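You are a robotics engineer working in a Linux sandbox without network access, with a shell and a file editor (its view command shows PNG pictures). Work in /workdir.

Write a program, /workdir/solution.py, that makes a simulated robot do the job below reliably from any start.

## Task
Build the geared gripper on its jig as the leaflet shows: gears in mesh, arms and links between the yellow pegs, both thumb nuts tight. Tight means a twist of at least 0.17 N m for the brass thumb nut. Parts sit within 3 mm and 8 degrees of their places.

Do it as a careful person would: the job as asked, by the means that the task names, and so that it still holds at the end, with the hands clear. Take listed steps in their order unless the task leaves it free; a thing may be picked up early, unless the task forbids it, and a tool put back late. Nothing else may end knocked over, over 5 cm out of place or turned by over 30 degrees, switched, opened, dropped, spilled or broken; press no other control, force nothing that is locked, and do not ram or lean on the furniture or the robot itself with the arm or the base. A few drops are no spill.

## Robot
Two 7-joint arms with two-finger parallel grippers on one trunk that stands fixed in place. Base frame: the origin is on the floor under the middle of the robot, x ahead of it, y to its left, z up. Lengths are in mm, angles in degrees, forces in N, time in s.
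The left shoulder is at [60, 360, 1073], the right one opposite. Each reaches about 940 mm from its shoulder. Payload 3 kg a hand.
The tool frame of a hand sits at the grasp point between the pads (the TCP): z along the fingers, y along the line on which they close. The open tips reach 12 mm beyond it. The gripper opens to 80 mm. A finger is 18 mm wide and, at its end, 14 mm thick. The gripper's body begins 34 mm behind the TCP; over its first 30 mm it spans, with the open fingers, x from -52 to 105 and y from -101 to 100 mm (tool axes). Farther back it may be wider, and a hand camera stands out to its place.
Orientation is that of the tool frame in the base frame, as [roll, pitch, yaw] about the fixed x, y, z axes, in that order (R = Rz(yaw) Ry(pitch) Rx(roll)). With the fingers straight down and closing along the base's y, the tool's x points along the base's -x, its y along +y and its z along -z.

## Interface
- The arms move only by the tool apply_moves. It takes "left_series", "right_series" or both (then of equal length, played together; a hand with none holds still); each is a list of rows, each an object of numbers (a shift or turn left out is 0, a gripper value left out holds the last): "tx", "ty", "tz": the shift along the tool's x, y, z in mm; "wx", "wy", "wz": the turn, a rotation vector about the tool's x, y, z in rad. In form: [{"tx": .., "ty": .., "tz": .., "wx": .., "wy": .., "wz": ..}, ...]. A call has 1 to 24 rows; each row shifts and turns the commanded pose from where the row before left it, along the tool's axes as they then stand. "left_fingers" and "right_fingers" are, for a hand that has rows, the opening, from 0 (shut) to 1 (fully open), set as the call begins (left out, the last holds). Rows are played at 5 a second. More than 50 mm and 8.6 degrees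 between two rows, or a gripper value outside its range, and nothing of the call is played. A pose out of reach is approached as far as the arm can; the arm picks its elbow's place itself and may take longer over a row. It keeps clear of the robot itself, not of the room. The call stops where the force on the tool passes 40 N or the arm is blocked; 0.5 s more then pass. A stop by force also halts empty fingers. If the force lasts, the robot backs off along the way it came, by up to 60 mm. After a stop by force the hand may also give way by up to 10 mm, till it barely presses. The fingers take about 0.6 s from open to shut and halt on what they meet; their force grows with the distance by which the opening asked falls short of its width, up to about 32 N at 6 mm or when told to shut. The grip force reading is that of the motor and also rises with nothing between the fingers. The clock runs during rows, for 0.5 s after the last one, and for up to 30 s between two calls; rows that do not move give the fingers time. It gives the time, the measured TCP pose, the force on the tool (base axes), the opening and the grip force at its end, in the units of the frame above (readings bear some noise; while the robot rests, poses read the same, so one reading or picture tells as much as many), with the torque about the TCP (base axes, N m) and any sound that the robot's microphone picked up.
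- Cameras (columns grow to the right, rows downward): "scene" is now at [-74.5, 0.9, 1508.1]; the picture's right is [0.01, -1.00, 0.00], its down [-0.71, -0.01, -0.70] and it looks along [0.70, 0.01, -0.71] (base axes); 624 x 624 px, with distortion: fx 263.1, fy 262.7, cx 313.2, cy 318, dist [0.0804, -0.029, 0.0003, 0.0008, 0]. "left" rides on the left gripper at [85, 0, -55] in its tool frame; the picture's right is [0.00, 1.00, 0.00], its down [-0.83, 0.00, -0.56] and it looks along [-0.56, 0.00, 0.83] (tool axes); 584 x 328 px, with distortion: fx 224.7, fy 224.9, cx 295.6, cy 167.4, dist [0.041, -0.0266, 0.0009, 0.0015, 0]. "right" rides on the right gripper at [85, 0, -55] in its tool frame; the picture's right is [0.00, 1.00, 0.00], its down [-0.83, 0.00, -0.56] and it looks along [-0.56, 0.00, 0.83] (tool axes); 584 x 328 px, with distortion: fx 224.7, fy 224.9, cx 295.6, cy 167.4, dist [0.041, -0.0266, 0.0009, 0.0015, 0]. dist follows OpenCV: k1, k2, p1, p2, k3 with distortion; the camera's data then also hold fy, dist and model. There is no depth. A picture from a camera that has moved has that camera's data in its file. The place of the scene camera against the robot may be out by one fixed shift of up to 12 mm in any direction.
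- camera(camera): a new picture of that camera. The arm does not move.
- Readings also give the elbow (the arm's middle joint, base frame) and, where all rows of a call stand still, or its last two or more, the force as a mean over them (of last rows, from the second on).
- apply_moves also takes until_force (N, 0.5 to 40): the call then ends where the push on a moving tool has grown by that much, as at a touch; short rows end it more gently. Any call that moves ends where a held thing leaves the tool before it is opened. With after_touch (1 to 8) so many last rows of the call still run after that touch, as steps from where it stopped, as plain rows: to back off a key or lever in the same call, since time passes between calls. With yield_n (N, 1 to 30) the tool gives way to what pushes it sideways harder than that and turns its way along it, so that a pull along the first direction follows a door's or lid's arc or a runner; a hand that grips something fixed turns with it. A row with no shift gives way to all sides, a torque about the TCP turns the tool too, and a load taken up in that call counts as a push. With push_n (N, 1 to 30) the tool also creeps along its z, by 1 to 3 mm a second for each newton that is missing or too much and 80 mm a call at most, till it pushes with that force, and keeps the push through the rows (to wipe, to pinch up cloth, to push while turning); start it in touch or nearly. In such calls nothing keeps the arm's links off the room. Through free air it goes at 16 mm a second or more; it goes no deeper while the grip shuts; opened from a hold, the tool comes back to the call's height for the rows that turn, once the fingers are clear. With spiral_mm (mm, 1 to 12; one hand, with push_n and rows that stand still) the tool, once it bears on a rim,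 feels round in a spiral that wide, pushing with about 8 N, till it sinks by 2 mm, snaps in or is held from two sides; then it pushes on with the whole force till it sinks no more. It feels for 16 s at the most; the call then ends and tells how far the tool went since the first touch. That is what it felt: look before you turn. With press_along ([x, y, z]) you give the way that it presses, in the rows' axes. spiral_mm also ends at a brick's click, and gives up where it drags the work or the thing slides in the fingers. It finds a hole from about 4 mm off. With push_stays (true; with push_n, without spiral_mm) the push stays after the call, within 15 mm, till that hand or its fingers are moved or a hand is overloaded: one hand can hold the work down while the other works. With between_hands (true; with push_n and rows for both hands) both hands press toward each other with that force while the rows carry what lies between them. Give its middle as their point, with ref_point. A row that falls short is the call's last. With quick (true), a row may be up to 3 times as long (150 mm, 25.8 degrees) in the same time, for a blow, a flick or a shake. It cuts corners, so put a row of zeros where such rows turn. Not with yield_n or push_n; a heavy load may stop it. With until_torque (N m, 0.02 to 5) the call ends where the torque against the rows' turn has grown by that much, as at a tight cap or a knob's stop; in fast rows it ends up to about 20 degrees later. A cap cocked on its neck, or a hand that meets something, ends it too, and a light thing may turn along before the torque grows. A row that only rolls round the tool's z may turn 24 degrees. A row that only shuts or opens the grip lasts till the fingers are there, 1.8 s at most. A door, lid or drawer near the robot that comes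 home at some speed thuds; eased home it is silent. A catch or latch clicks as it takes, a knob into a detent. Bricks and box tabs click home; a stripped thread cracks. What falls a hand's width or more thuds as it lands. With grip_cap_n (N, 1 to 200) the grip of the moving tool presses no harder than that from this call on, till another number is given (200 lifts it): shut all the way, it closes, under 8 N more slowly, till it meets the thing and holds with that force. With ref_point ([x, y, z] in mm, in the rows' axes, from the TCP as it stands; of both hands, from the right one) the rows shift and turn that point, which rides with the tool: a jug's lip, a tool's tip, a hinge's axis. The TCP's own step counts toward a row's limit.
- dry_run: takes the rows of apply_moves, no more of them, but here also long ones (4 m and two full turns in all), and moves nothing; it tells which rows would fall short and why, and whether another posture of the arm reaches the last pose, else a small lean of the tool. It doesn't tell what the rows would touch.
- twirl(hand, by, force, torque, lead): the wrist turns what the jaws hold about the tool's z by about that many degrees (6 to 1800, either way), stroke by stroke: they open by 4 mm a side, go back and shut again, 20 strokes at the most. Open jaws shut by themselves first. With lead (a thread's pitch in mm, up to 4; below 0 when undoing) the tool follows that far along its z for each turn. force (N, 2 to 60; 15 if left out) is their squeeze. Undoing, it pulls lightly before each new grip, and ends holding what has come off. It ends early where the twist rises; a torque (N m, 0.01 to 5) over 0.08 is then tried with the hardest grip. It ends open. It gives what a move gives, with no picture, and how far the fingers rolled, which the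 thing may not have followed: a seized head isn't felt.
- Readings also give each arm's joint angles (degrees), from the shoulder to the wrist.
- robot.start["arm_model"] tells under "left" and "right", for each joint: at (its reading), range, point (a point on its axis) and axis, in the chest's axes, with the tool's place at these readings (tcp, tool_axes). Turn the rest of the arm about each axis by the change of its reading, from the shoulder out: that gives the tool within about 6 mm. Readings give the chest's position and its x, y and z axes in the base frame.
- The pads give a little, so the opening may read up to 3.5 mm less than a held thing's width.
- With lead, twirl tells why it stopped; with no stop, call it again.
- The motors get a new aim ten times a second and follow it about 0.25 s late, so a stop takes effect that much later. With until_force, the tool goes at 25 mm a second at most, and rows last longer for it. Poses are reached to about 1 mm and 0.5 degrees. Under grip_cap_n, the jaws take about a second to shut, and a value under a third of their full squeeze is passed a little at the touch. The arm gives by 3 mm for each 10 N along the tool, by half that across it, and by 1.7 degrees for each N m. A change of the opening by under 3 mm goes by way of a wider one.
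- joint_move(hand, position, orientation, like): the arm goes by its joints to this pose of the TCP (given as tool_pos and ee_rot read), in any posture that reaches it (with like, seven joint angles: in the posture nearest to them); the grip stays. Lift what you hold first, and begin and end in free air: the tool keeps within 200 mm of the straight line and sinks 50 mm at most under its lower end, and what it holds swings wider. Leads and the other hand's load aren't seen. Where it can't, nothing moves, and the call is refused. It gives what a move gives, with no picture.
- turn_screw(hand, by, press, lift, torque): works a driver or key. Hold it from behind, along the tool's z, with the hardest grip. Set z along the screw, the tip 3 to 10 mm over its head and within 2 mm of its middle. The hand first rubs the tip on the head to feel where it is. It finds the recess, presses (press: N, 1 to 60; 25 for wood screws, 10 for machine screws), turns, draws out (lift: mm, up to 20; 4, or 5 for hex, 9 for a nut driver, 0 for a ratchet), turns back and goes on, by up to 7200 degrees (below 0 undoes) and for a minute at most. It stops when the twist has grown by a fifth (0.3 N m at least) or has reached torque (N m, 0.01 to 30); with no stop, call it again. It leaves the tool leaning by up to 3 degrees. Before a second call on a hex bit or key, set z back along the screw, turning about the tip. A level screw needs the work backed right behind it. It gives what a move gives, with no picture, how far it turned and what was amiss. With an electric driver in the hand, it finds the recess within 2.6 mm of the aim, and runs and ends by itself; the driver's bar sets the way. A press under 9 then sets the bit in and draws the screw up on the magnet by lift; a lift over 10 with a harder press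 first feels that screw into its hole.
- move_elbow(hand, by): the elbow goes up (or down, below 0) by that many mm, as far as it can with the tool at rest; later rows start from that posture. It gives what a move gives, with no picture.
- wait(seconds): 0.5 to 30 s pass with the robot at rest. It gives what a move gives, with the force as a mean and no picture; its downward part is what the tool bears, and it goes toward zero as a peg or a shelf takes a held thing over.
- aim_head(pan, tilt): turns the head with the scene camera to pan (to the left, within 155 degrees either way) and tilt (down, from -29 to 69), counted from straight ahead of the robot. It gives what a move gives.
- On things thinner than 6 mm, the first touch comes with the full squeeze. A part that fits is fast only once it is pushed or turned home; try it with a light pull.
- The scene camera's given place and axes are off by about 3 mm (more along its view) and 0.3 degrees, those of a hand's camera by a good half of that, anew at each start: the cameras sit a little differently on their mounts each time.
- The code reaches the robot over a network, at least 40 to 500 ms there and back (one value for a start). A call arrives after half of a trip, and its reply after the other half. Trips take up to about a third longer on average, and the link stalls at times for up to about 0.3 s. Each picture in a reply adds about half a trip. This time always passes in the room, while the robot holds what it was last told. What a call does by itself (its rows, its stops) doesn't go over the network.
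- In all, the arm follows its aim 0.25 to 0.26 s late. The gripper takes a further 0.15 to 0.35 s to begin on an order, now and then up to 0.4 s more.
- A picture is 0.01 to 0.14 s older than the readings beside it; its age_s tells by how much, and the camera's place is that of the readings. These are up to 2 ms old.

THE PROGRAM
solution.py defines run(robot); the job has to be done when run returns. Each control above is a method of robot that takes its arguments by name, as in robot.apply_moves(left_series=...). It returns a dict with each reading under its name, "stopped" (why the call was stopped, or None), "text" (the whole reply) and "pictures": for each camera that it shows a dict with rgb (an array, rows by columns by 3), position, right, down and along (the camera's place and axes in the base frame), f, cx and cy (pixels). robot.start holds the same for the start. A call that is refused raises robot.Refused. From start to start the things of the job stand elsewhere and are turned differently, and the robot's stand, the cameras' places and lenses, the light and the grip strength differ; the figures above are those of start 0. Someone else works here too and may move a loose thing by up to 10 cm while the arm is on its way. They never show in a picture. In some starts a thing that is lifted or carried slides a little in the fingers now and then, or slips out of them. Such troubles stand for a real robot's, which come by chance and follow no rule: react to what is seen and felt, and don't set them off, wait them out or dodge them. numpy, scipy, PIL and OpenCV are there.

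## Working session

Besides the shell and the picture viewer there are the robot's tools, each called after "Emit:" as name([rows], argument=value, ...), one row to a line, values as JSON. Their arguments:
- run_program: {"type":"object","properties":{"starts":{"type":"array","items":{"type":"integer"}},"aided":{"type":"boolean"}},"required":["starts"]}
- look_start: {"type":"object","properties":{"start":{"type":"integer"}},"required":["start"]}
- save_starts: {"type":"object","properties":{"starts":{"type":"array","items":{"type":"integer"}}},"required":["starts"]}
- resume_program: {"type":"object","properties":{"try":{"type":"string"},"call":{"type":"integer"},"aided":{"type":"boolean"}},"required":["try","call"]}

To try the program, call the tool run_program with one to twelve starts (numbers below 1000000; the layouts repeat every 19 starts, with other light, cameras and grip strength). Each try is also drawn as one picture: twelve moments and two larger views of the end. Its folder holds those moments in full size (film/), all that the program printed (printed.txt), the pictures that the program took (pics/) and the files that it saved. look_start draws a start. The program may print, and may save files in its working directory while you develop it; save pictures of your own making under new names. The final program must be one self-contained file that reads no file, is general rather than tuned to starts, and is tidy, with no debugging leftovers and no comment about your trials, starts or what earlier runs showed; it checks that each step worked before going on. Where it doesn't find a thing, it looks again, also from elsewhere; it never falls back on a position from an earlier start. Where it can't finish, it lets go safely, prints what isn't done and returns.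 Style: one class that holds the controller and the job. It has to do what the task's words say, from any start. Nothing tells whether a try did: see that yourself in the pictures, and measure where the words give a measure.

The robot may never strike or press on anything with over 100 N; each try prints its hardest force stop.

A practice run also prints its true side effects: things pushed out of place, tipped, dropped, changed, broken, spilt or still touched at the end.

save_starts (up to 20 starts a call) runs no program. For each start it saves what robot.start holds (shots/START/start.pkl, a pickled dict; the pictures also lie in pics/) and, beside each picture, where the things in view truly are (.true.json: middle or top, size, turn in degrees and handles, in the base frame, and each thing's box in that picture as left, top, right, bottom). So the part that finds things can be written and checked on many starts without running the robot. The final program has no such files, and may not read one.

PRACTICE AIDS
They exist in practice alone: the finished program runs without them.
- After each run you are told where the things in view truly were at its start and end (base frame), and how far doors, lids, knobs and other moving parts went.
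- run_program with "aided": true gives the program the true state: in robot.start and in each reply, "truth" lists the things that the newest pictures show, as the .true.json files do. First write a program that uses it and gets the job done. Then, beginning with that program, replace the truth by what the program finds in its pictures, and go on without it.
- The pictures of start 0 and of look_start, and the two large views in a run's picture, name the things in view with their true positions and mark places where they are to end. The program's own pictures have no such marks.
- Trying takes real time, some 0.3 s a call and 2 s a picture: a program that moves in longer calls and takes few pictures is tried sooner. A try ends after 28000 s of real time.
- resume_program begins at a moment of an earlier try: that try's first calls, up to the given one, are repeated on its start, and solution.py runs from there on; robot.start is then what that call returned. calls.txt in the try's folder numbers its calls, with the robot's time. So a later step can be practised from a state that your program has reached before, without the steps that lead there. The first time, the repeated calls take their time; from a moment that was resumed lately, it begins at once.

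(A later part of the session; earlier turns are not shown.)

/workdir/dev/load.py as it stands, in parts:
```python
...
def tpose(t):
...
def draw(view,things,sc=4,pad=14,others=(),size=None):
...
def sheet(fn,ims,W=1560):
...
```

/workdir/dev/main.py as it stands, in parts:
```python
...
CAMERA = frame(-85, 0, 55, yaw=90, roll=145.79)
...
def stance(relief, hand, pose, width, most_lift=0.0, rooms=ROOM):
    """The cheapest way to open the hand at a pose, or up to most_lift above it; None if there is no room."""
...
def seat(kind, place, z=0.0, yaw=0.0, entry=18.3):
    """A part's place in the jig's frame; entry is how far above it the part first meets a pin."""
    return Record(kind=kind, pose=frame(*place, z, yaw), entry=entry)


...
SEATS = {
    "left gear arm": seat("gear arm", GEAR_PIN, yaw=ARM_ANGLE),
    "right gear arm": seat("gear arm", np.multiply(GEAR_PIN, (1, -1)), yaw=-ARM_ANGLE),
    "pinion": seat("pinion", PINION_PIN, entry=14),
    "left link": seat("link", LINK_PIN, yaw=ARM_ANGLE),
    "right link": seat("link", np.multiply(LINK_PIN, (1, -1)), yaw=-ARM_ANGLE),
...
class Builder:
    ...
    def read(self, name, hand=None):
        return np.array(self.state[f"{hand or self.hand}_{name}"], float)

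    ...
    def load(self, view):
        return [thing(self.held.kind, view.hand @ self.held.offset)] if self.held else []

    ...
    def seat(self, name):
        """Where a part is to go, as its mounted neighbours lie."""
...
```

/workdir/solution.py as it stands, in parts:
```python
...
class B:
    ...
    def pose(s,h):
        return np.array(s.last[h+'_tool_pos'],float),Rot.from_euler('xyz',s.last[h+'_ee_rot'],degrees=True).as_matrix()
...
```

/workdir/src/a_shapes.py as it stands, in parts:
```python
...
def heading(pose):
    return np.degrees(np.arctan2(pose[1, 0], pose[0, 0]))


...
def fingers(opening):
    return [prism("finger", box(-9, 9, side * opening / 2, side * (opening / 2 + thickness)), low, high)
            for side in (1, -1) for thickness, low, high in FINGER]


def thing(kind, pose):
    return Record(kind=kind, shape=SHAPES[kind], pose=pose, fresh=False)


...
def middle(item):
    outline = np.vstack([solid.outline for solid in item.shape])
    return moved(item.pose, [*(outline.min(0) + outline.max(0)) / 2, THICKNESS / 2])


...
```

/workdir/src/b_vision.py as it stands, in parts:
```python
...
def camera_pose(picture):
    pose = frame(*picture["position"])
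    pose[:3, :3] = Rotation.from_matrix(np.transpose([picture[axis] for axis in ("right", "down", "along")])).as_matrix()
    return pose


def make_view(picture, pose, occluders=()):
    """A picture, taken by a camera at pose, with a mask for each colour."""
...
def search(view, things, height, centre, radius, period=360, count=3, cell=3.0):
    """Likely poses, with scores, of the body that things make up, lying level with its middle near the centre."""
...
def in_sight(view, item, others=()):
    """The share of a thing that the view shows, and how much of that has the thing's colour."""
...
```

```bash
cd /workdir && cat > dev/z_debug.py <<'E'


# ======== development tracing ========
import traceback, time as _time, pickle as _pk
np.set_printoptions(precision=2, suppress=True, linewidth=200)
def _vec(p):
    return np.r_[p[:3, 3], Rotation.from_matrix(p[:3, :3]).as_euler('xyz', degrees=True)[::-1]].round(2).tolist()
_B = [None]; _N = [0]; _FITLOG = [False]
def _log(*a): print(f"[{_B[0].state['time_s']:6.1f} #{_N[0]}]", *a)
def _wrap(name, before=None, after=None, fitlog=False):
    old = getattr(Builder, name)
    def new(self, *a, **k):
        _B[0] = self
        if before: before(self, *a, **k)
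        keep = _FITLOG[0]; _FITLOG[0] = name if fitlog else False
        try: r = old(self, *a, **k)
        finally: _FITLOG[0] = keep
        if after: after(self, r, *a, **k)
        return r
    setattr(Builder, name, new)
_fit = fit
def fit(views, things, *a, **k):
    r = _fit(views, things, *a, **k)
    if _FITLOG[0]: _log('   fit', _FITLOG[0], things[0].kind, 'q %.2f' % r[1], _vec(inv(things[0].pose) @ r[0]))
    return r
def _truth(self, kind):
    n = {'link': 'straight link', 'pinion': 'drive pinion', 'cover': 'cover plate', 'nut': 'brass thumb nut', 'jig': 'gripper jig'}.get(kind, kind)
    return [(t['centre'], t['yaw'], t['tilt']) for t in getattr(self, 'truth', []) if t['name'] == n]
class _Spy:
    def __init__(s, r): s.r = r; s.start = r.start; s.Refused = r.Refused
    def __getattr__(s, n):
        def call(**k):
            _N[0] += 1; o = getattr(s.r, n)(**k)
            if n == 'camera':
                if 'truth' in o: _B[0].truth = o['truth']
                b = _B[0]
                _SHOTS.append(dict(n=_N[0], hand=b.hand, pic={k: v for k, v in o['pictures'][b.hand].items() if k != 'rgb'}, truth=o.get('truth'), cor=b.correction[b.hand], width=float(b.read('gripper_width')),
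                                   jig=None if b.jig is None else b.jig.pose.copy(), mounted=dict(b.mounted), loose=[(p.kind, p.pose) for p in b.loose], held=(b.held.kind, getattr(b.held, 'offset', None)) if b.held else None))
            else:
                h = _B[0].hand
                extra = [l for l in o['text'].split('\n') if l.strip() and not l.startswith(('left_', 'right_', 'chest', 'head', 'time', 'truth')) and 'allow a turn' not in l]
                if o['stopped'] or extra: _log('   reply', o['stopped'], [e[:160] for e in extra if e[:30] not in str(o['stopped']) and str(o['stopped'])[:30] not in e], o[h + '_tool_pos'], 'F', o[h + '_force'], 'T', o[h + '_wrist_torque'])
            return o
        return call
_SHOTS = []
_wrap('__init__')
_wrap('look')
_wrap('feel_height', after=lambda s, r: _log('jig', _vec(s.jig.pose)))
_wrap('calibrate', after=lambda s, r: _log('cal', s.hand, _vec(s.correction[s.hand]), 'jig', _vec(s.jig.pose)))
_wrap('scan', after=lambda s, r, anew=None: _log('scan', s.hand, ' '.join(f"{p.kind}{'*' * p.fresh}({middle(p)[0]:.0f},{middle(p)[1]:.0f},{heading(p.pose):.0f})" for p in s.loose)))
_wrap('plan', after=lambda s, r, name: _log('plan', name, r.part.kind, r.hand, 'grasp', _vec(r.grasp.pose), 'at', _vec(r.stance.pose), 'cost %.1f' % r.cost, 'open', r.stance.opening, 'direct' if r.onward is None else 'VIA TABLE'))
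_wrap('measure_hold', after=lambda s, r, *a: _log('held', s.held.kind, s.held.width, _vec(s.held.offset), 'ref', _vec(s.held.reference)), fitlog=True)
_wrap('check_hold', after=lambda s, r, *a: _log('hold', 'SLID' if s.held.offset is not s.held.first else 'same', _vec(s.held.offset), _truth(s, s.held.kind)), fitlog=True)
_wrap('locate_jig', fitlog=True)
_wrap('bring_over', after=lambda s, r, name: _log('over', name, 'err', ((s.pose() @ s.held.offset)[:2, 3] - s.seat(name)[:2, 3]), 'lift %.1f' % r.lift, 'open', r.opening))
_wrap('release', before=lambda s, o: _log('release', _vec(s.pose()), 'F', s.read('force'), 'w', s.read('gripper_width')))
_wrap('verify', after=lambda s, r, name: _log('verified', name, _vec(inv(SEATS[name].pose) @ s.mounted[name])), fitlog=True)
_wrap('turn', after=lambda s, r, *a: _log('turn %.0f' % r, 'z %.1f' % s.pose()[2, 3], 'F', s.read('force'), 'T', s.read('wrist_torque')))
_wrap('put_down', before=lambda s, *a: _log('put down'))
_wrap('recover', before=lambda s, *a: _log('RECOVER'))
_run = run
def run(robot):
    t0 = _time.process_time()
    try: _run(_Spy(robot))
    except Exception: traceback.print_exc(file=__import__('sys').stdout)
    b = _B[0]; _log('cpu', _time.process_time() - t0)
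    _pk.dump(dict(shots=_SHOTS, chart=b.chart and vars(b.chart)), open('dbg.pkl', 'wb'))
_print = print; _LOGF = open('log.txt', 'w')
def print(*a, **k):
    _print(*a, file=_LOGF, flush=True)
    if not str(a[0]).startswith('['): _print(*a)
E
cat > dev/mk.sh <<'E'
#!/bin/bash
cd /workdir; cat src/[a-y]_*.py > solution.py
[ "$1" = final ] || cat dev/z_debug.py >> solution.py
python -c "import ast;ast.parse(open('solution.py').read())" && wc -l solution.py
E
chmod +x dev/mk.sh; dev/mk.sh; rm -f log.txt
```

```text
1355 solution.py
```

Emit:
run_program(starts=[0], aided=true)

```text
start 0: the program ran to its end; ended at 36 s after 21 calls; force stops 0; side effects: none; picture: runs/010_start0/film.png
truly, at the start (base frame, mm): gear arm middle [641.0, 86.0, 750.0], turned 166.0 degrees; straight link middle [609.0, -183.0, 750.0], turned -20.0 degrees; left jaw middle [750.0, -207.0, 751.0], turned -81.0 degrees; gear arm middle [631.0, 201.0, 750.0], turned -16.0 degrees; straight link middle [609.0, -244.0, 750.0], turned -12.0 degrees; right jaw middle [712.0, -296.0, 751.0], turned 105.0 degrees; drive pinion middle [617.0, -294.0, 753.0], turned 19.0 degrees; cover plate middle [771.0, 66.0, 744.0], turned -88.0 degrees; brass thumb nut middle [752.0, 198.0, 747.0], turned -175.0 degrees; brass thumb nut middle [789.0, 147.0, 747.0], turned 169.0 degrees; gripper jig middle [717.0, -60.0, 762.0], turned -90.0 degrees; ink pad middle [650.0, -500.0, 808.0], turned -90.0 degrees; blue lead middle [653.0, 345.0, 743.0]; gripper leaflet middle [888.0, -60.0, 889.0], turned -90.0 degrees; blue plug middle [742.0, 319.0, 746.0], turned -90.0 degrees; blue plug middle [742.0, 371.0, 746.0], turned -90.0 degrees
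truly, at the end (base frame, mm): gear arm middle [641.0, 86.0, 750.0], turned 166.0 degrees; straight link middle [609.0, -183.0, 750.0], turned -20.0 degrees; left jaw middle [750.0, -207.0, 751.0], turned -81.0 degrees; gear arm middle [631.0, 201.0, 750.0], turned -16.0 degrees; straight link middle [609.0, -244.0, 750.0], turned -12.0 degrees; right jaw middle [712.0, -296.0, 751.0], turned 105.0 degrees; drive pinion middle [617.0, -294.0, 753.0], turned 19.0 degrees; cover plate middle [771.0, 66.0, 744.0], turned -88.0 degrees; brass thumb nut middle [752.0, 198.0, 747.0], turned -175.0 degrees; brass thumb nut middle [789.0, 147.0, 747.0], turned 169.0 degrees; gripper jig middle [717.0, -60.0, 762.0], turned -90.0 degrees; gripper leaflet middle [888.0, -60.0, 889.0], turned -90.0 degrees; ink pad middle [650.0, -500.0, 808.0], turned -90.0 degrees; blue plug middle [742.0, 319.0, 746.0], turned -90.0 degrees; blue lead middle [653.0, 345.0, 743.0]; test card middle [630.0, -670.0, 800.0], turned -85.0 degrees
Traceback (most recent call last):
  File "solution.py", line 1348, in run
    try: _run(_Spy(robot))
         ~~~~^^^^^^^^^^^^^
  File "solution.py", line 1279, in run
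    builder.build()
    ~~~~~~~~~~~~~^^
  File "solution.py", line 1259, in build
    self.prepare()
    ~~~~~~~~~~~~^^
  File "solution.py", line 1240, in prepare
    self.survey()
    ~~~~~~~~~~~^^
  File "solution.py", line 917, in survey
    self.scan()
    ~~~~~~~~~^^
  File "solution.py", line 1302, in new
    if after: after(self, r, *a, **k)
              ~~~~~^^^^^^^^^^^^^^^^^^
  File "solution.py", line 1334, in <lambda>
    _wrap('scan', after=lambda s, r, anew=None: _log('scan', s.hand, ' '.join(f"{p.kind}{'*' * p.fresh}({middle(p)[0]:.0f},{middle(p)[1]:.0f},{heading(p.pose):.0f})" for p in s.loose)))
                                                                     ~~~~~~~~^^^^^^^^^^^^^^^^^^^^^^^^^^^^^^^^^^^^^^^^^^^^^^^^^^^^^^^^^^^^^^^^^^^^^^^^^^^^^^^^^^^^^^^^^^^^^^^^^^^^^^^^^^
  File "solution.py", line 1334, in <genexpr>
    _wrap('scan', after=lambda s, r, anew=None: _log('scan', s.hand, ' '.join(f"{p.kind}{'*' * p.fresh}({middle(p)[0]:.0f},{middle(p)[1]:.0f},{heading(p.pose):.0f})" for p in s.loose)))
                                                                                         ~~~~^~~~~~~~~
TypeError: can't multiply sequence by non-int of type 'numpy.bool'
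```

```bash
cd /workdir && sed -i "s/'\*' \* p.fresh/'*' * int(p.fresh)/" dev/z_debug.py && dev/mk.sh; cat runs/010_start0/log.txt; wc -l src/*
```

```text
1355 solution.py
[   6.5 #4]    fit locate_jig jig q 0.88 [0.82, -0.47, -0.03, -0.03, 0.0, 0.0]
[   8.7 #6]    fit locate_jig jig q 0.95 [0.01, -0.04, -0.16, 0.02, 0.0, 0.0]
[  11.6 #8]    reply stopped in row 18 (left hand): the force on the tool changed by as much as was asked; the commanded pose now lies on the row's line, as far along as the tool got [] [660.3, -13.6, 770.4] F [-0.7, 0.4, 0.9] T [0.0, -0.02, -0.01]
[  17.2 #9] jig [680.19, -60.49, 758.1, -0.08, 0.0, 0.0]
[  19.5 #11]    fit locate_jig jig q 0.92 [-0.27, 1.02, -3.16, -0.02, 0.0, 0.0]
[  22.7 #13]    fit locate_jig jig q 0.63 [0.63, 1.59, -3.12, -0.01, 0.0, 0.0]
[  26.1 #15]    fit locate_jig jig q 0.90 [-0.62, -1.79, -3.44, 0.01, 0.0, 0.0]
[  29.6 #17]    fit locate_jig jig q 0.95 [0.99, -1.33, -3.34, -0.06, 0.0, 0.0]
[  32.5 #19]    fit locate_jig jig q 0.92 [-1.15, 0.66, -3.55, 0.03, 0.0, 0.0]
[  32.5 #19] cal left [1.4, 3.04, -2.0, -0.32, -0.04, 0.0] jig [681.78, -59.35, 758.1, 0.16, 0.0, 0.0]
[  35.6 #21] cpu 10.690835266
  205 src/a_shapes.py
  298 src/b_vision.py
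  186 src/c_space.py
  595 src/d_job.py
 1284 total
```

Emit:
run_program(starts=[0], aided=true)

```text
start 0: the program ran to its end; ended at 324 s after 174 calls; force stops 0; side effects: none; picture: runs/011_start0/film.png
truly, at the start (base frame, mm): gear arm middle [641.0, 86.0, 750.0], turned 166.0 degrees; straight link middle [609.0, -183.0, 750.0], turned -20.0 degrees; left jaw middle [750.0, -207.0, 751.0], turned -81.0 degrees; gear arm middle [631.0, 201.0, 750.0], turned -16.0 degrees; straight link middle [609.0, -244.0, 750.0], turned -12.0 degrees; right jaw middle [712.0, -296.0, 751.0], turned 105.0 degrees; drive pinion middle [617.0, -294.0, 753.0], turned 19.0 degrees; cover plate middle [771.0, 66.0, 744.0], turned -88.0 degrees; brass thumb nut middle [752.0, 198.0, 747.0], turned -175.0 degrees; brass thumb nut middle [789.0, 147.0, 747.0], turned 169.0 degrees; gripper jig middle [717.0, -60.0, 762.0], turned -90.0 degrees; ink pad middle [650.0, -500.0, 808.0], turned -90.0 degrees; blue lead middle [653.0, 345.0, 743.0]; gripper leaflet middle [888.0, -60.0, 889.0], turned -90.0 degrees; blue plug middle [742.0, 319.0, 746.0], turned -90.0 degrees; blue plug middle [742.0, 371.0, 746.0], turned -90.0 degrees
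truly, at the end (base frame, mm): gear arm middle [694.0, -89.0, 768.0], turned -38.0 degrees; straight link middle [733.0, -37.0, 768.0], turned 38.0 degrees; left jaw middle [750.0, -207.0, 751.0], turned -81.0 degrees; gear arm middle [694.0, -31.0, 768.0], turned 38.0 degrees; straight link middle [609.0, -244.0, 750.0], turned -12.0 degrees; right jaw middle [712.0, -296.0, 751.0], turned 105.0 degrees; drive pinion middle [648.0, -80.0, 771.0], turned 46.0 degrees; cover plate middle [771.0, 66.0, 744.0], turned -88.0 degrees; brass thumb nut middle [752.0, 198.0, 747.0], turned -175.0 degrees; brass thumb nut middle [789.0, 147.0, 747.0], turned 169.0 degrees; ink pad middle [650.0, -500.0, 808.0], turned -90.0 degrees; red lead middle [654.0, 475.0, 743.0]; test card middle [630.0, -670.0, 800.0], turned -85.0 degrees; blue lead middle [653.0, 345.0, 743.0]; red plug middle [740.0, 449.0, 746.0], turned -90.0 degrees; red plug middle [740.0, 501.0, 746.0], turned -90.0 degrees
left link: the left link is not on its seat
not done: left link, right link, left jaw, right jaw, cover, front nut, rear nut
```

```bash
cd /workdir && cut -c1-260 runs/011_start0/log.txt
```

```text
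[   6.4 #4]    fit locate_jig jig q 0.92 [0.79, -0.47, 0.15, -0.12, 0.0, 0.0]
[   8.8 #6]    fit locate_jig jig q 0.93 [0.31, -0.07, -0.04, 0.05, 0.0, 0.0]
[  11.1 #8]    reply stopped in row 18 (left hand): the force on the tool changed by as much as was asked; the commanded pose now lies on the row's line, as far along as the tool got [] [661.3, -13.8, 770.4] F [-0.5, 0.4, 0.9] T [0.0, -0.02, -0.01]
[  16.7 #9] jig [680.65, -60.69, 758.1, -0.11, 0.0, 0.0]
[  19.0 #11]    fit locate_jig jig q 0.91 [-1.11, 1.22, -3.04, 0.07, 0.0, 0.0]
[  22.3 #13]    fit locate_jig jig q 0.61 [1.25, 1.61, -2.94, -0.15, 0.0, 0.0]
[  25.8 #15]    fit locate_jig jig q 0.91 [-0.65, -1.83, -3.49, 0.12, 0.0, 0.0]
[  29.5 #17]    fit locate_jig jig q 0.96 [0.7, -1.28, -3.5, -0.06, 0.0, 0.0]
[  32.3 #19]    fit locate_jig jig q 0.92 [-1.07, 0.57, -3.54, 0.02, 0.0, 0.0]
[  32.3 #19] cal left [1.02, 2.62, -1.96, -0.2, 0.01, -0.16] jig [681.79, -59.52, 758.1, 0.07, 0.0, 0.0]
[  35.6 #21] scan left gear arm(630,201,-16) gear arm(641,86,166) left jaw(750,-206,10) link(610,-182,-21) cover(771,66,2) nut(752,198,6) nut(789,148,2)
[  42.7 #23] scan left gear arm(630,201,-16) gear arm(641,86,166) left jaw(751,-206,9) link(610,-182,-21) cover(772,66,2) nut(752,198,6) nut(789,148,4)
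[  45.8 #25] scan left gear arm(630,201,-16) gear arm(641,86,166) left jaw(751,-206,9) link(610,-182,-21) cover(772,66,2) nut(753,198,5) nut(789,148,3)
[  51.0 #29] scan left gear arm(631,201,-16) gear arm(641,86,166) left jaw(751,-206,9) link(610,-182,-21) cover(772,66,2) nut(752,198,8) nut(789,148,9)
[  55.7 #32] scan left gear arm(631,201,-16) gear arm(641,86,166) left jaw(751,-206,9) link(610,-182,-21) cover(772,66,2) nut(752,198,8) nut(789,148,9)
[  69.1 #38]    fit locate_jig jig q 0.95 [-1.84, -3.49, 0.35, -0.05, 0.0, 0.0]
[  72.8 #40]    fit locate_jig jig q 0.93 [-1.24, 2.65, 0.22, -0.08, 0.0, 0.0]
[  76.2 #42]    fit locate_jig jig q 0.95 [1.32, -1.85, -0.2, 0.05, 0.0, 0.0]
[  79.8 #44]    fit locate_jig jig q 0.89 [2.13, -0.68, 0.14, 0.05, 0.0, 0.0]
[  83.8 #46]    fit locate_jig jig q 0.94 [-3.28, 0.41, 0.05, -0.07, 0.0, 0.0]
[  83.8 #46] cal right [0.05, 1.57, 1.31, 0.11, 0.37, -0.07] jig [681.35, -60.44, 758.1, 0.05, 0.0, 0.0]
[  86.6 #48] scan right gear arm(631,201,-16) gear arm(640,85,166) left jaw(749,-207,9) link(608,-183,-20) cover(772,66,2) nut(752,198,8) nut(789,148,9) right jaw(711,-295,-166) link(609,-244,-12) pinion(617,-294,21)
[  92.2 #50] scan right gear arm(631,201,-16) gear arm(640,85,166) left jaw(750,-207,9) link(608,-183,-20) cover(771,66,2) nut(752,198,8) nut(789,148,9) right jaw(711,-296,-165) link(609,-244,-12) pinion(617,-294,21)
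[  98.0 #54] scan right gear arm(631,201,-16) gear arm(640,85,166) left jaw(749,-207,9) link(608,-183,-20) cover(771,66,2) nut(752,198,8) nut(789,148,9) right jaw(711,-296,-165) link(609,-244,-12) pinion(617,-294,21)
[ 103.9 #58] scan right gear arm(631,201,-16) gear arm(640,85,166) left jaw(750,-207,9) link(609,-183,-20) cover(771,66,2) nut(752,198,8) nut(789,148,9) right jaw(711,-296,-165) link(609,-244,-12) pinion(617,-294,19)
[ 108.8 #61] scan right gear arm(631,201,-16) gear arm(640,85,166) left jaw(750,-207,9) link(609,-183,-20) cover(771,66,2) nut(752,198,8) nut(789,148,9) right jaw(711,-296,-165) link(609,-244,-12) pinion(617,-294,19)
[ 108.8 #61] plan left gear arm gear arm right grasp [42.0, 0.0, 14.5, 0.0, 0.0, 0.0] at [613.16, 91.48, 754.8, 166.44, 0.0, 0.0] cost 3.0 open 25.2 direct
[ 116.9 #64] scan right gear arm(630,199,-16) left jaw(750,-207,9) link(609,-183,-20) cover(771,66,2) nut(752,198,8) nut(789,148,9) right jaw(711,-296,-165) link(609,-244,-12) pinion(617,-294,19)
[ 116.9 #64] plan left gear arm gear arm left grasp [42.0, 0.0, 14.5, 0.0, 0.0, 0.0] at [657.16, 191.71, 754.8, -16.02, 0.0, 0.0] cost 3.5 open 25.2 direct
[ 131.6 #69] scan left left jaw(750,-207,9) link(609,-183,-20) cover(771,66,2) nut(752,198,7) nut(789,148,9) right jaw(711,-296,-165) link(609,-244,-12) pinion(617,-294,19) gear arm*(631,201,-16) gear arm*(718,149,163)
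[ 131.6 #69] plan left gear arm gear arm left grasp [42.0, 0.0, 14.5, 0.0, 0.0, 0.0] at [657.41, 193.6, 754.8, -15.87, 0.0, 0.0] cost 2.0 open 25.2 direct
[ 145.0 #75]    fit measure_hold gear arm q 0.91 [0.08, -0.08, 0.0, -0.08, 0.0, 0.0]
[ 145.0 #75]    fit measure_hold gear arm q 0.91 [0.15, -0.0, -0.2, 0.0, -0.23, 0.0]
[ 145.0 #75] held gear arm 11.7 [-41.91, -0.05, -14.13, -0.08, 0.17, 0.13] ref [-41.76, -0.05, -14.33, -0.08, -0.06, 0.13]
[ 150.9 #78]    fit locate_jig jig q 0.95 [0.63, 1.35, 0.0, 0.27, 0.0, 0.0]
[ 150.9 #78]    fit check_hold gear arm q 0.82 [0.06, -0.0, -0.17, -0.0, 0.2, -0.0]
[ 150.9 #78] hold same [-41.91, -0.05, -14.13, -0.08, 0.17, 0.13] [([718.0, 148.0, 750.0], 164.0, 0), ([693.0, -33.0, 801.0], 37.0, 0)]
[ 163.4 #87] over left gear arm err [0.93 0.61] lift 3.0 open 25.2
[ 166.6 #88] release [715.2, -13.17, 774.7, 38.0, -0.4, -0.1] F [ 0.  -0.5 -0.2] w 11.7
[ 171.2 #92]    fit locate_jig jig q 0.90 [0.01, -0.22, 0.0, 0.07, 0.0, 0.0]
[ 171.2 #92]    fit verify gear arm q 0.89 [-0.01, -0.03, 0.0, 0.11, 0.0, 0.0]
[ 171.2 #92] verified left gear arm [0.4, -0.21, 0.0, 0.21, 0.0, 0.0]
[ 171.2 #92] plan right gear arm gear arm left grasp [30.92, 0.0, 15.36, 0.0, -10.0, 0.0] at [701.76, 154.05, 755.66, 163.4, -10.0, 0.0] cost 4.3 open 25.2 direct
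[ 180.6 #95] scan left left jaw(750,-207,9) link(609,-183,-20) cover(771,66,2) nut(752,198,6) nut(789,148,9) right jaw(711,-296,-165) link(609,-244,-12) pinion(617,-294,19) gear arm*(718,149,164)
[ 180.6 #95] plan right gear arm gear arm left grasp [30.92, 0.0, 15.36, 0.0, -10.0, 0.0] at [701.82, 153.69, 755.66, 163.67, -10.0, 0.0] cost 3.3 open 25.2 direct
[ 191.8 #101]    fit measure_hold gear arm q 0.90 [-0.22, -0.21, 0.0, 0.18, 0.0, 0.0]
[ 191.8 #101]    fit measure_hold gear arm q 0.88 [0.3, 0.0, -0.25, -0.0, -0.13, -0.0]
[ 191.8 #101] held gear arm 11.8 [-33.69, -0.27, -8.86, 0.18, 9.98, -0.18] ref [-33.44, -0.27, -9.16, 0.18, 9.84, -0.18]
[ 199.6 #104]    fit locate_jig jig q 0.80 [-0.12, -0.06, 0.0, -0.06, 0.0, 0.0]
[ 199.6 #104]    fit check_hold gear arm q 0.82 [-0.05, 0.0, -0.12, 0.0, 0.31, 0.0]
[ 199.6 #104] hold same [-33.69, -0.27, -8.86, 0.18, 9.98, -0.18] [([694.0, -89.0, 801.0], -37.0, 0), ([694.0, -31.0, 768.0], 38.0, 0)]
[ 212.6 #113] over right gear arm err [-0.16  0.53] lift 2.2 open 19.2
[ 215.9 #114] release [707.1, -98.57, 775.3, -37.3, -9.7, 0.2] F [0.1 0.4 0. ] w 11.7
[ 220.6 #118]    fit locate_jig jig q 0.76 [-0.16, -0.06, 0.0, 0.08, 0.0, 0.0]
[ 220.6 #118]    fit verify gear arm q 0.81 [0.01, 0.01, 0.0, 0.05, 0.0, 0.0]
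[ 220.6 #118]    fit verify gear arm q 0.88 [0.29, 0.27, 0.0, -0.6, 0.0, 0.0]
[ 220.6 #118] verified right gear arm [0.19, -0.02, 0.0, -0.52, 0.0, 0.0]
[ 220.6 #118] plan pinion pinion right grasp [0.0, 0.0, 25.0, 22.5, 0.0, 0.0] at [617.48, -293.51, 765.3, -93.49, 0.0, 0.0] cost 1.5 open 23.1 direct
[ 233.0 #123] scan right left jaw(750,-207,9) link(609,-183,-20) cover(771,66,2) nut(752,198,6) nut(789,148,9) right jaw(711,-296,-165) link(609,-244,-12)
[ 238.8 #126] scan right left jaw(750,-207,9) link(609,-183,-20) cover(771,66,2) nut(752,198,6) nut(789,148,9) right jaw(711,-295,-166) link(609,-244,-13) pinion(618,-294,20)
[ 238.8 #126] plan pinion pinion right grasp [0.0, 0.0, 25.0, 22.5, 0.0, 0.0] at [617.73, -293.64, 765.3, -2.21, 0.0, 0.0] cost 1.0 open 23.1 direct
[ 244.1 #129] scan right left jaw(750,-207,9) link(608,-184,-20) cover(771,66,2) nut(752,198,6) nut(789,148,9) right jaw(711,-296,-166) link(609,-245,-12) pinion*(617,-294,64)
[ 244.1 #129] plan pinion pinion right grasp [0.0, 0.0, 25.0, 22.5, 0.0, 0.0] at [617.09, -294.18, 765.3, -3.49, 0.0, 0.0] cost 0.1 open 23.1 direct
[ 255.0 #135]    fit measure_hold pinion q 0.67 [0.16, -0.04, 0.0, 0.0, 0.0, 0.0]
[ 255.0 #135]    fit measure_hold pinion q 0.67 [-0.0, -0.0, -0.06, -0.0, 0.31, -0.13]
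[ 255.0 #135] held pinion 10.6 [0.87, -0.06, -25.07, -22.5, -0.05, 0.11] ref [0.86, -0.06, -25.12, -22.5, 0.26, -0.02]
[ 260.6 #138]    fit locate_jig jig q 0.82 [-0.53, -0.86, 0.0, -0.12, 0.0, 0.0]
[ 260.6 #138]    fit check_hold pinion q 0.33 [0.74, 0.31, -1.12, -0.02, 2.22, -0.92]
[ 260.6 #138] hold same [0.87, -0.06, -25.07, -22.5, -0.05, 0.11] [([648.0, -79.0, 804.0], 46.0, 0)]
[ 266.1 #141] over pinion err [-0.06  0.36] lift 0.0 open 19.1
[ 269.3 #142] release [647.35, -80.77, 783.87, 23.6, 0.1, -0.0] F [-0.6 -0.1  0.5] w 10.6
[ 274.1 #146]    fit locate_jig jig q 0.78 [0.21, 0.13, 0.0, 0.03, 0.0, 0.0]
[ 274.1 #146]    fit verify gear arm q 0.90 [0.17, -0.09, 0.0, 0.12, 0.0, 0.0]
[ 274.1 #146]    fit verify gear arm q 0.82 [0.1, 0.17, 0.0, 0.03, 0.0, 0.0]
[ 274.1 #146]    fit verify pinion q 0.45 [-0.68, 0.26, 0.0, 0.95, 0.0, 0.0]
[ 274.1 #146] verified pinion [-0.55, 0.21, 0.0, 1.76, 0.0, 0.0]
[ 274.1 #146] plan left link link right grasp [44.0, 0.0, 14.5, 0.0, 0.0, 0.0] at [628.83, -191.29, 754.8, -20.31, 0.0, 0.0] cost 2.0 open 25.4 direct
[ 279.5 #149] scan right left jaw(750,-207,10) cover(771,66,2) nut(752,198,6) nut(789,148,9) right jaw(711,-296,-166) link(609,-244,-12) link*(609,-183,-20)
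[ 279.5 #149] plan left link link right grasp [44.0, 0.0, 14.5, 0.0, 0.0, 0.0] at [629.15, -190.89, 754.8, -20.31, 0.0, 0.0] cost 1.0 open 25.4 direct
[ 290.9 #155]    fit measure_hold link q 0.76 [-0.05, -0.36, 0.0, 0.42, 0.0, 0.0]
[ 290.9 #155]    fit measure_hold link q 0.71 [0.78, -0.01, -0.75, 0.0, -2.11, -0.02]
[ 290.9 #155] held link 11.8 [-43.98, -0.35, -14.12, 0.42, 0.16, 0.03] ref [-43.2, -0.35, -14.87, 0.42, -1.95, 0.02]
[ 296.1 #158]    fit locate_jig jig q 0.83 [0.21, 0.15, 0.0, 0.12, 0.0, 0.0]
[ 296.1 #158]    fit check_hold link q 0.52 [-0.11, 0.0, -0.53, -0.0, 0.86, 0.01]
[ 296.1 #158] hold same [-43.98, -0.35, -14.12, 0.42, 0.16, 0.03] [([733.0, -37.0, 802.0], 38.0, 0), ([609.0, -244.0, 750.0], -12.0, 0)]
[ 308.8 #167] over left link err [ 0.44 -0.08] lift 3.0 open 21.4
[ 311.9 #168] release [750.05, -24.07, 775.77, 37.5, 0.0, 0.1] F [-1.1 -3.1  1.1] w 11.8
[ 316.7 #172]    fit locate_jig jig q 0.76 [-0.12, -0.2, 0.0, 0.07, 0.0, 0.0]
[ 316.7 #172]    fit verify gear arm q 0.87 [-0.04, -0.07, 0.0, -0.32, 0.0, 0.0]
[ 316.7 #172]    fit verify gear arm q 0.88 [-0.06, 0.07, 0.0, -0.05, 0.0, 0.0]
[ 316.7 #172]    fit verify pinion q 0.00 [0.0, 0.0, 0.0, -0.0, 0.0, 0.0]
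[ 316.7 #172]    fit verify link q 0.47 [-2.55, -0.0, 0.0, 0.19, 0.0, 0.0]
left link: the left link is not on its seat
not done: left link, right link, left jaw, right jaw, cover, front nut, rear nut
[ 323.4 #174] cpu 39.845417356
```

```bash
cd /workdir && ls runs/011_start0/pics | grep png | tr '\n' ' ' && cat >> dev/load.py <<'E'

def dbg(run):
    run=glob.glob(f'/workdir/runs/{run}*')[0] if '/' not in run else run
    D=pickle.load(open(run+'/dbg.pkl','rb')); out={}
    for s in D['shots']:
        s['file']=f"{run}/pics/{s['n']:03d}_{s['hand']}.png"; out[s['n']]=s
    return out
def dview(s):
    p=dict(s['pic']); p['rgb']=cv2.imread(s['file'])[...,::-1]; c=camera_pose(p); H=c@inv(CAMERA)
    v=make_view(p,c@s['cor'],[Record(shape=fingers(s['width']),pose=H)]); v.hand=H
    v.jig=thing('jig',s['jig']) if s['jig'] is not None else None
    v.mounted={n:thing(SEATS[n].kind,s['jig']@q) for n,q in s['mounted'].items()}; v.loose=[thing(*l) for l in s['loose']]
    v.held=thing(s['held'][0],H@s['held'][1]) if s['held'] and s['held'][1] is not None else None
    return v
def full(v,sc=1.3): return cv2.resize(np.clip(v.rgb*1.2,0,255).astype(np.uint8)[::-1,::-1],None,fx=sc,fy=sc,interpolation=cv2.INTER_CUBIC)
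E
cd dev && cat > d1.py <<'E'
from load import *
D=dbg('011_start0'); ims=[]
v=dview(D[123]); ims.append(full(v))
v=dview(D[172]); ims.append(full(v)); A=[v.jig]+list(v.mounted.values())
ims.append(draw(v,[A[-1]],5,others=A[:-1]))
v=dview(D[158]); A=[v.jig]+list(v.mounted.values()); ims.append(draw(v,[v.held],4,others=A))
v=dview(D[138]); A=[v.jig]+list(v.mounted.values()); ims.append(draw(v,[v.held],4,others=A))
v=dview(D[146]); A=[v.jig]+list(v.mounted.values()); ims.append(draw(v,[A[-1]],4,others=A[:-1]))
sheet('../pics/a.png',ims)
E
python d1.py
```

```text
000_left.png 000_right.png 000_scene.png 002_left.png 005_left.png 007_left.png 013_left.png 016_left.png 018_left.png 021_left.png 023_left.png 026_left.png 029_left.png 031_left.png 036_left.png 040_left.png 047_right.png 050_right.png 052_right.png 055_right.png 057_right.png 060_right.png 063_right.png 068_right.png 073_right.png 076_right.png 080_right.png 087_left.png 094_left.png 098_left.png 114_left.png 118_left.png 125_left.png 129_left.png 144_left.png 150_right.png 154_right.png 157_right.png 164_right.png 167_right.png 176_right.png 179_right.png 186_right.png 189_right.png 205_right.png [ WARN:0@2.049] global loadsave.cpp:275 findDecoder imread_('/workdir/runs/011_start0/pics/123_right.png'): can't open/read file: check file path/integrity
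Traceback (most recent call last):
  File "/workdir/dev/d1.py", line 3, in <module>
    v=dview(D[123]); ims.append(full(v))
  File "/workdir/dev/load.py", line 54, in dview
    p=dict(s['pic']); p['rgb']=cv2.imread(s['file'])[...,::-1]; c=camera_pose(p); H=c@inv(CAMERA)
                               ~~~~~~~~~~~~~~~~~~~~~^^^^^^^^^^
TypeError: 'NoneType' object is not subscriptable
```

View /workdir/pics/a.png

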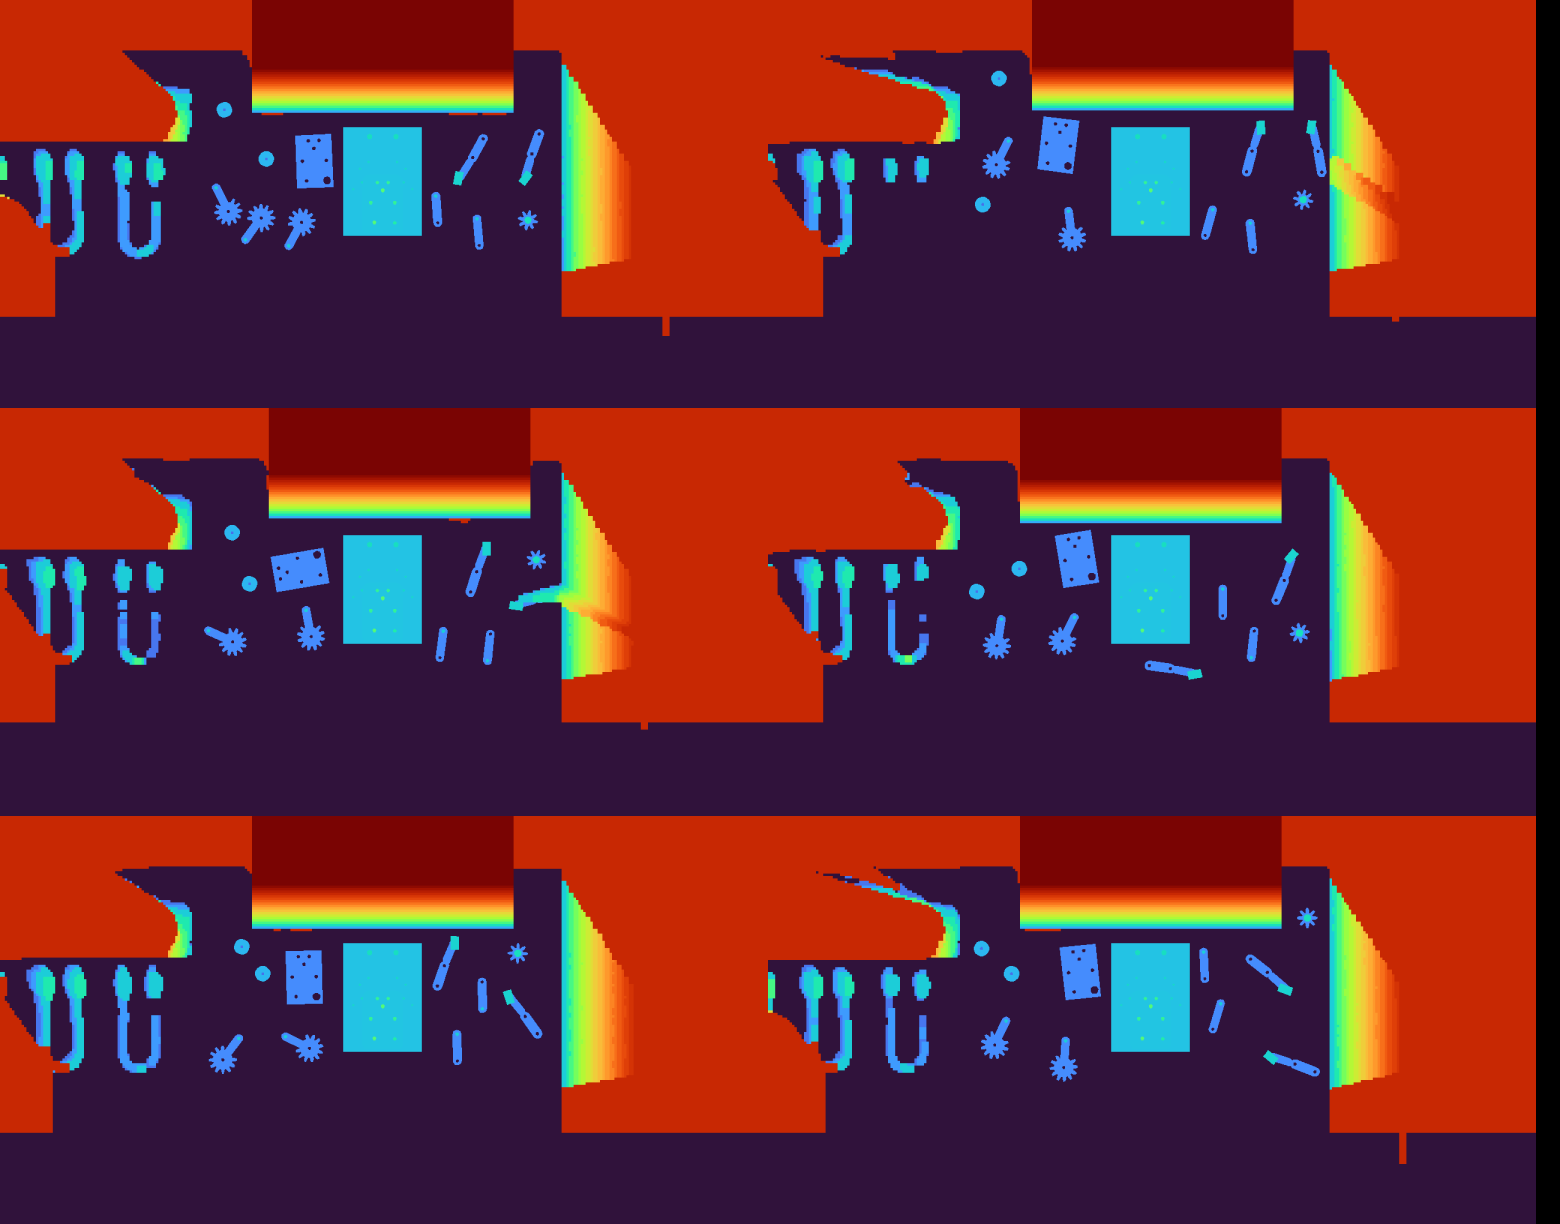

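```bash
cd /workdir/dev && python - <<'E'
s=open('load.py').read()
s=s.replace('''    for s in D['shots']:
        s['file']=f"{run}/pics/{s['n']:03d}_{s['hand']}.png"; out''','''    F=sorted([f for f in glob.glob(run+'/pics/*.png') if not f.split('/')[-1].startswith('000')],key=lambda f:int(f.split('/')[-1].split('_')[0]))
    for s,f in zip(D['shots'],F):
        s['file']=f; out''')
open('load.py','w').write(s)
E
python d1.py; head -30 ../runs/011_start0/calls.txt | cut -c1-150
```

```text
1 1.9 s apply_moves
2 2.2 s camera
3 6.4 s apply_moves
4 6.8 s camera
5 8.8 s apply_moves
6 9.2 s camera
7 11.1 s apply_moves
8 15.5 s apply_moves
9 16.7 s apply_moves
10 19.0 s apply_moves
11 19.4 s camera
12 22.3 s apply_moves
13 22.7 s camera
14 25.8 s apply_moves
15 26.2 s camera
16 29.5 s apply_moves
17 29.9 s camera
18 32.3 s apply_moves
19 32.8 s camera
20 35.6 s apply_moves
21 35.9 s camera
22 42.7 s apply_moves
23 43.1 s camera
24 45.8 s apply_moves
25 46.1 s camera
26 47.8 s apply_moves
27 49.4 s apply_moves
28 51.0 s apply_moves
29 51.4 s camera
30 53.5 s apply_moves
```

View /workdir/pics/a.png

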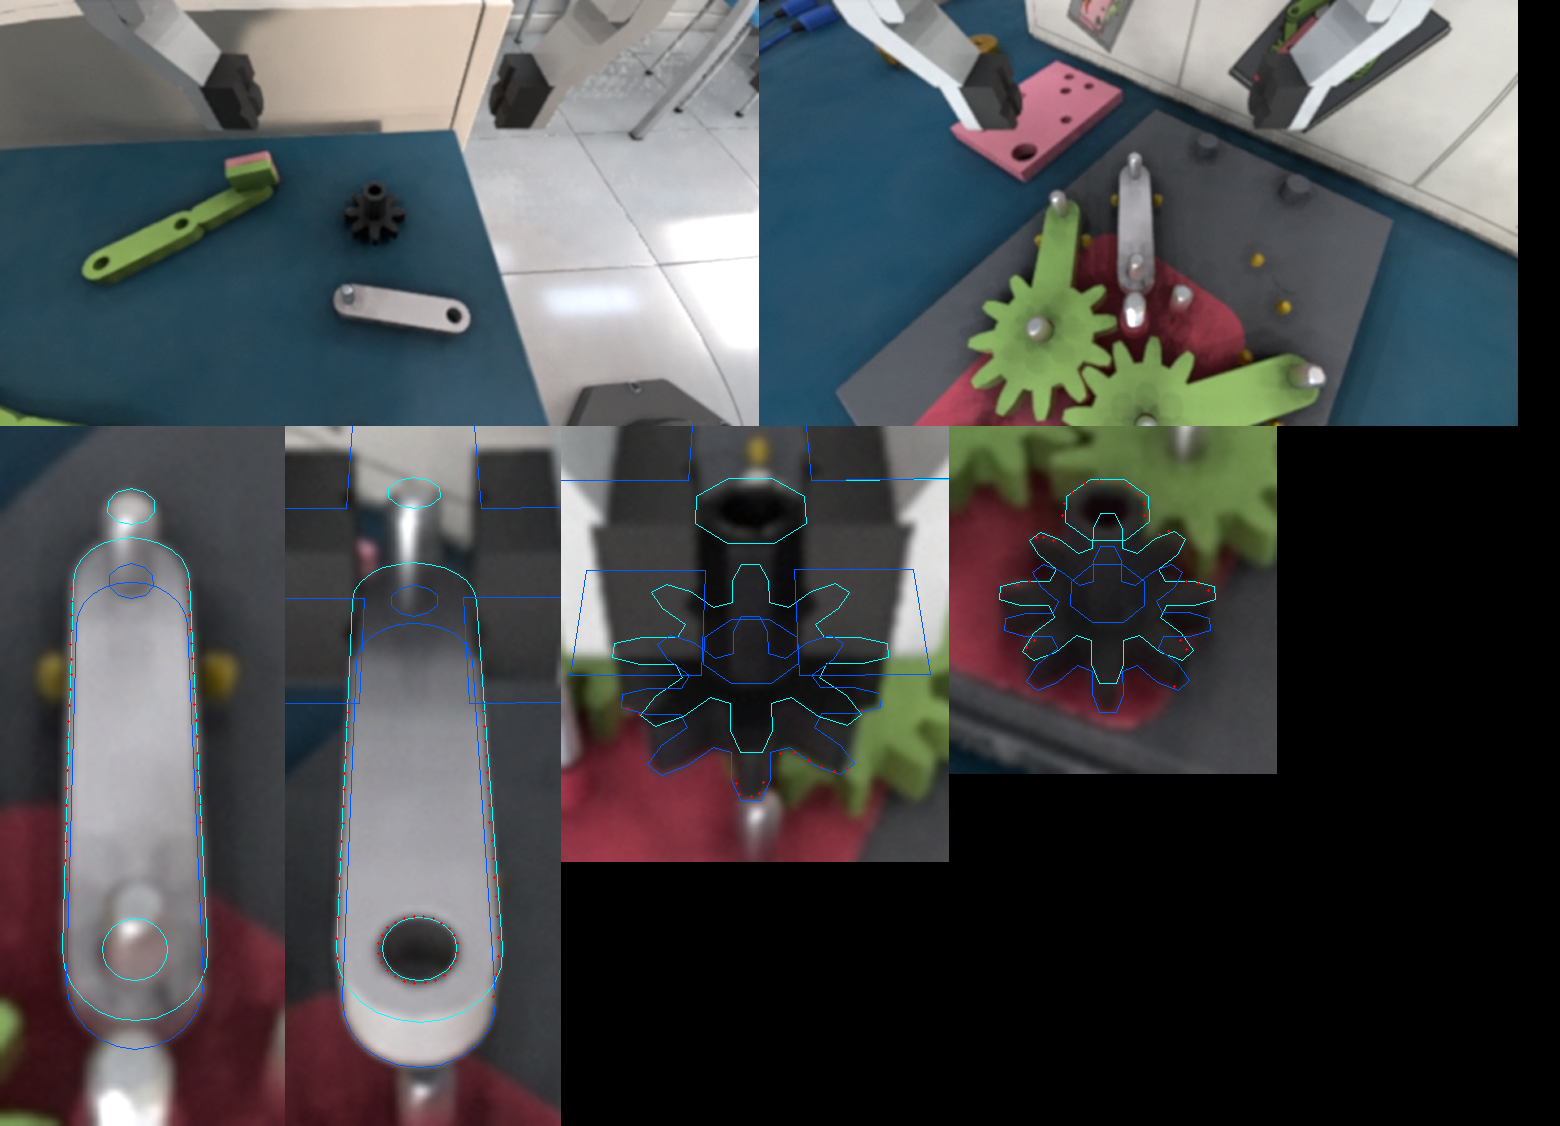

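```bash
cd /workdir/dev && cat > d2.py <<'E'
from load import *
D=dbg('011_start0'); ims=[]
COL={'table':(0,0,120),'blue':(0,0,255),'green':(0,200,0),'brass':(200,160,0),'pink':(255,120,200),'red':(200,0,0),'black':(0,0,0),'grey':(110,110,110),'white':(255,255,255)}
def cls(v):
    o=np.full(v.rgb.shape,(0,255,255),np.uint8)
    for k in ['table','blue','green','brass','pink','red','grey','white','black']: o[v.masks[k]]=COL[k]
    return o
for n,(r0,r1,c0,c1) in ((123,(130,200,260,330)),(138,(120,260,240,350)),(146,(110,220,250,340)),(172,(80,220,250,340))):
    v=dview(D[n]); f=lambda a:cv2.resize(np.clip(a[r0:r1,c0:c1],0,255).astype(np.uint8),None,fx=3,fy=3,interpolation=cv2.INTER_NEAREST)[::-1,::-1]
    g=lambda a:np.repeat(a[...,None],3,2)
    ims+=[f(v.rgb*2),f(cls(v)),f(g(np.ptp(v.rgb,axis=2)*3)),f(g(v.rgb.max(2)*2))]
    print(n,np.median(v.rgb[v.masks['table']],0))
sheet('../pics/a.png',ims,1340)
v=dview(D[123]); T=[tpose(t) for t in D[123]['truth'] if 'pinion' in t['name']]; print(fit([v],T)[1],in_sight(v,T[0]), search(v,T,740.3,middle(T[0]),33,45)[0][1])
E
python d2.py
```

```text
123 [32. 57. 69.]
138 [31. 59. 75.]
146 [28. 54. 69.]
172 [33. 65. 84.]
0.5882352941176471 [1.   0.86] 0.82597464
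```

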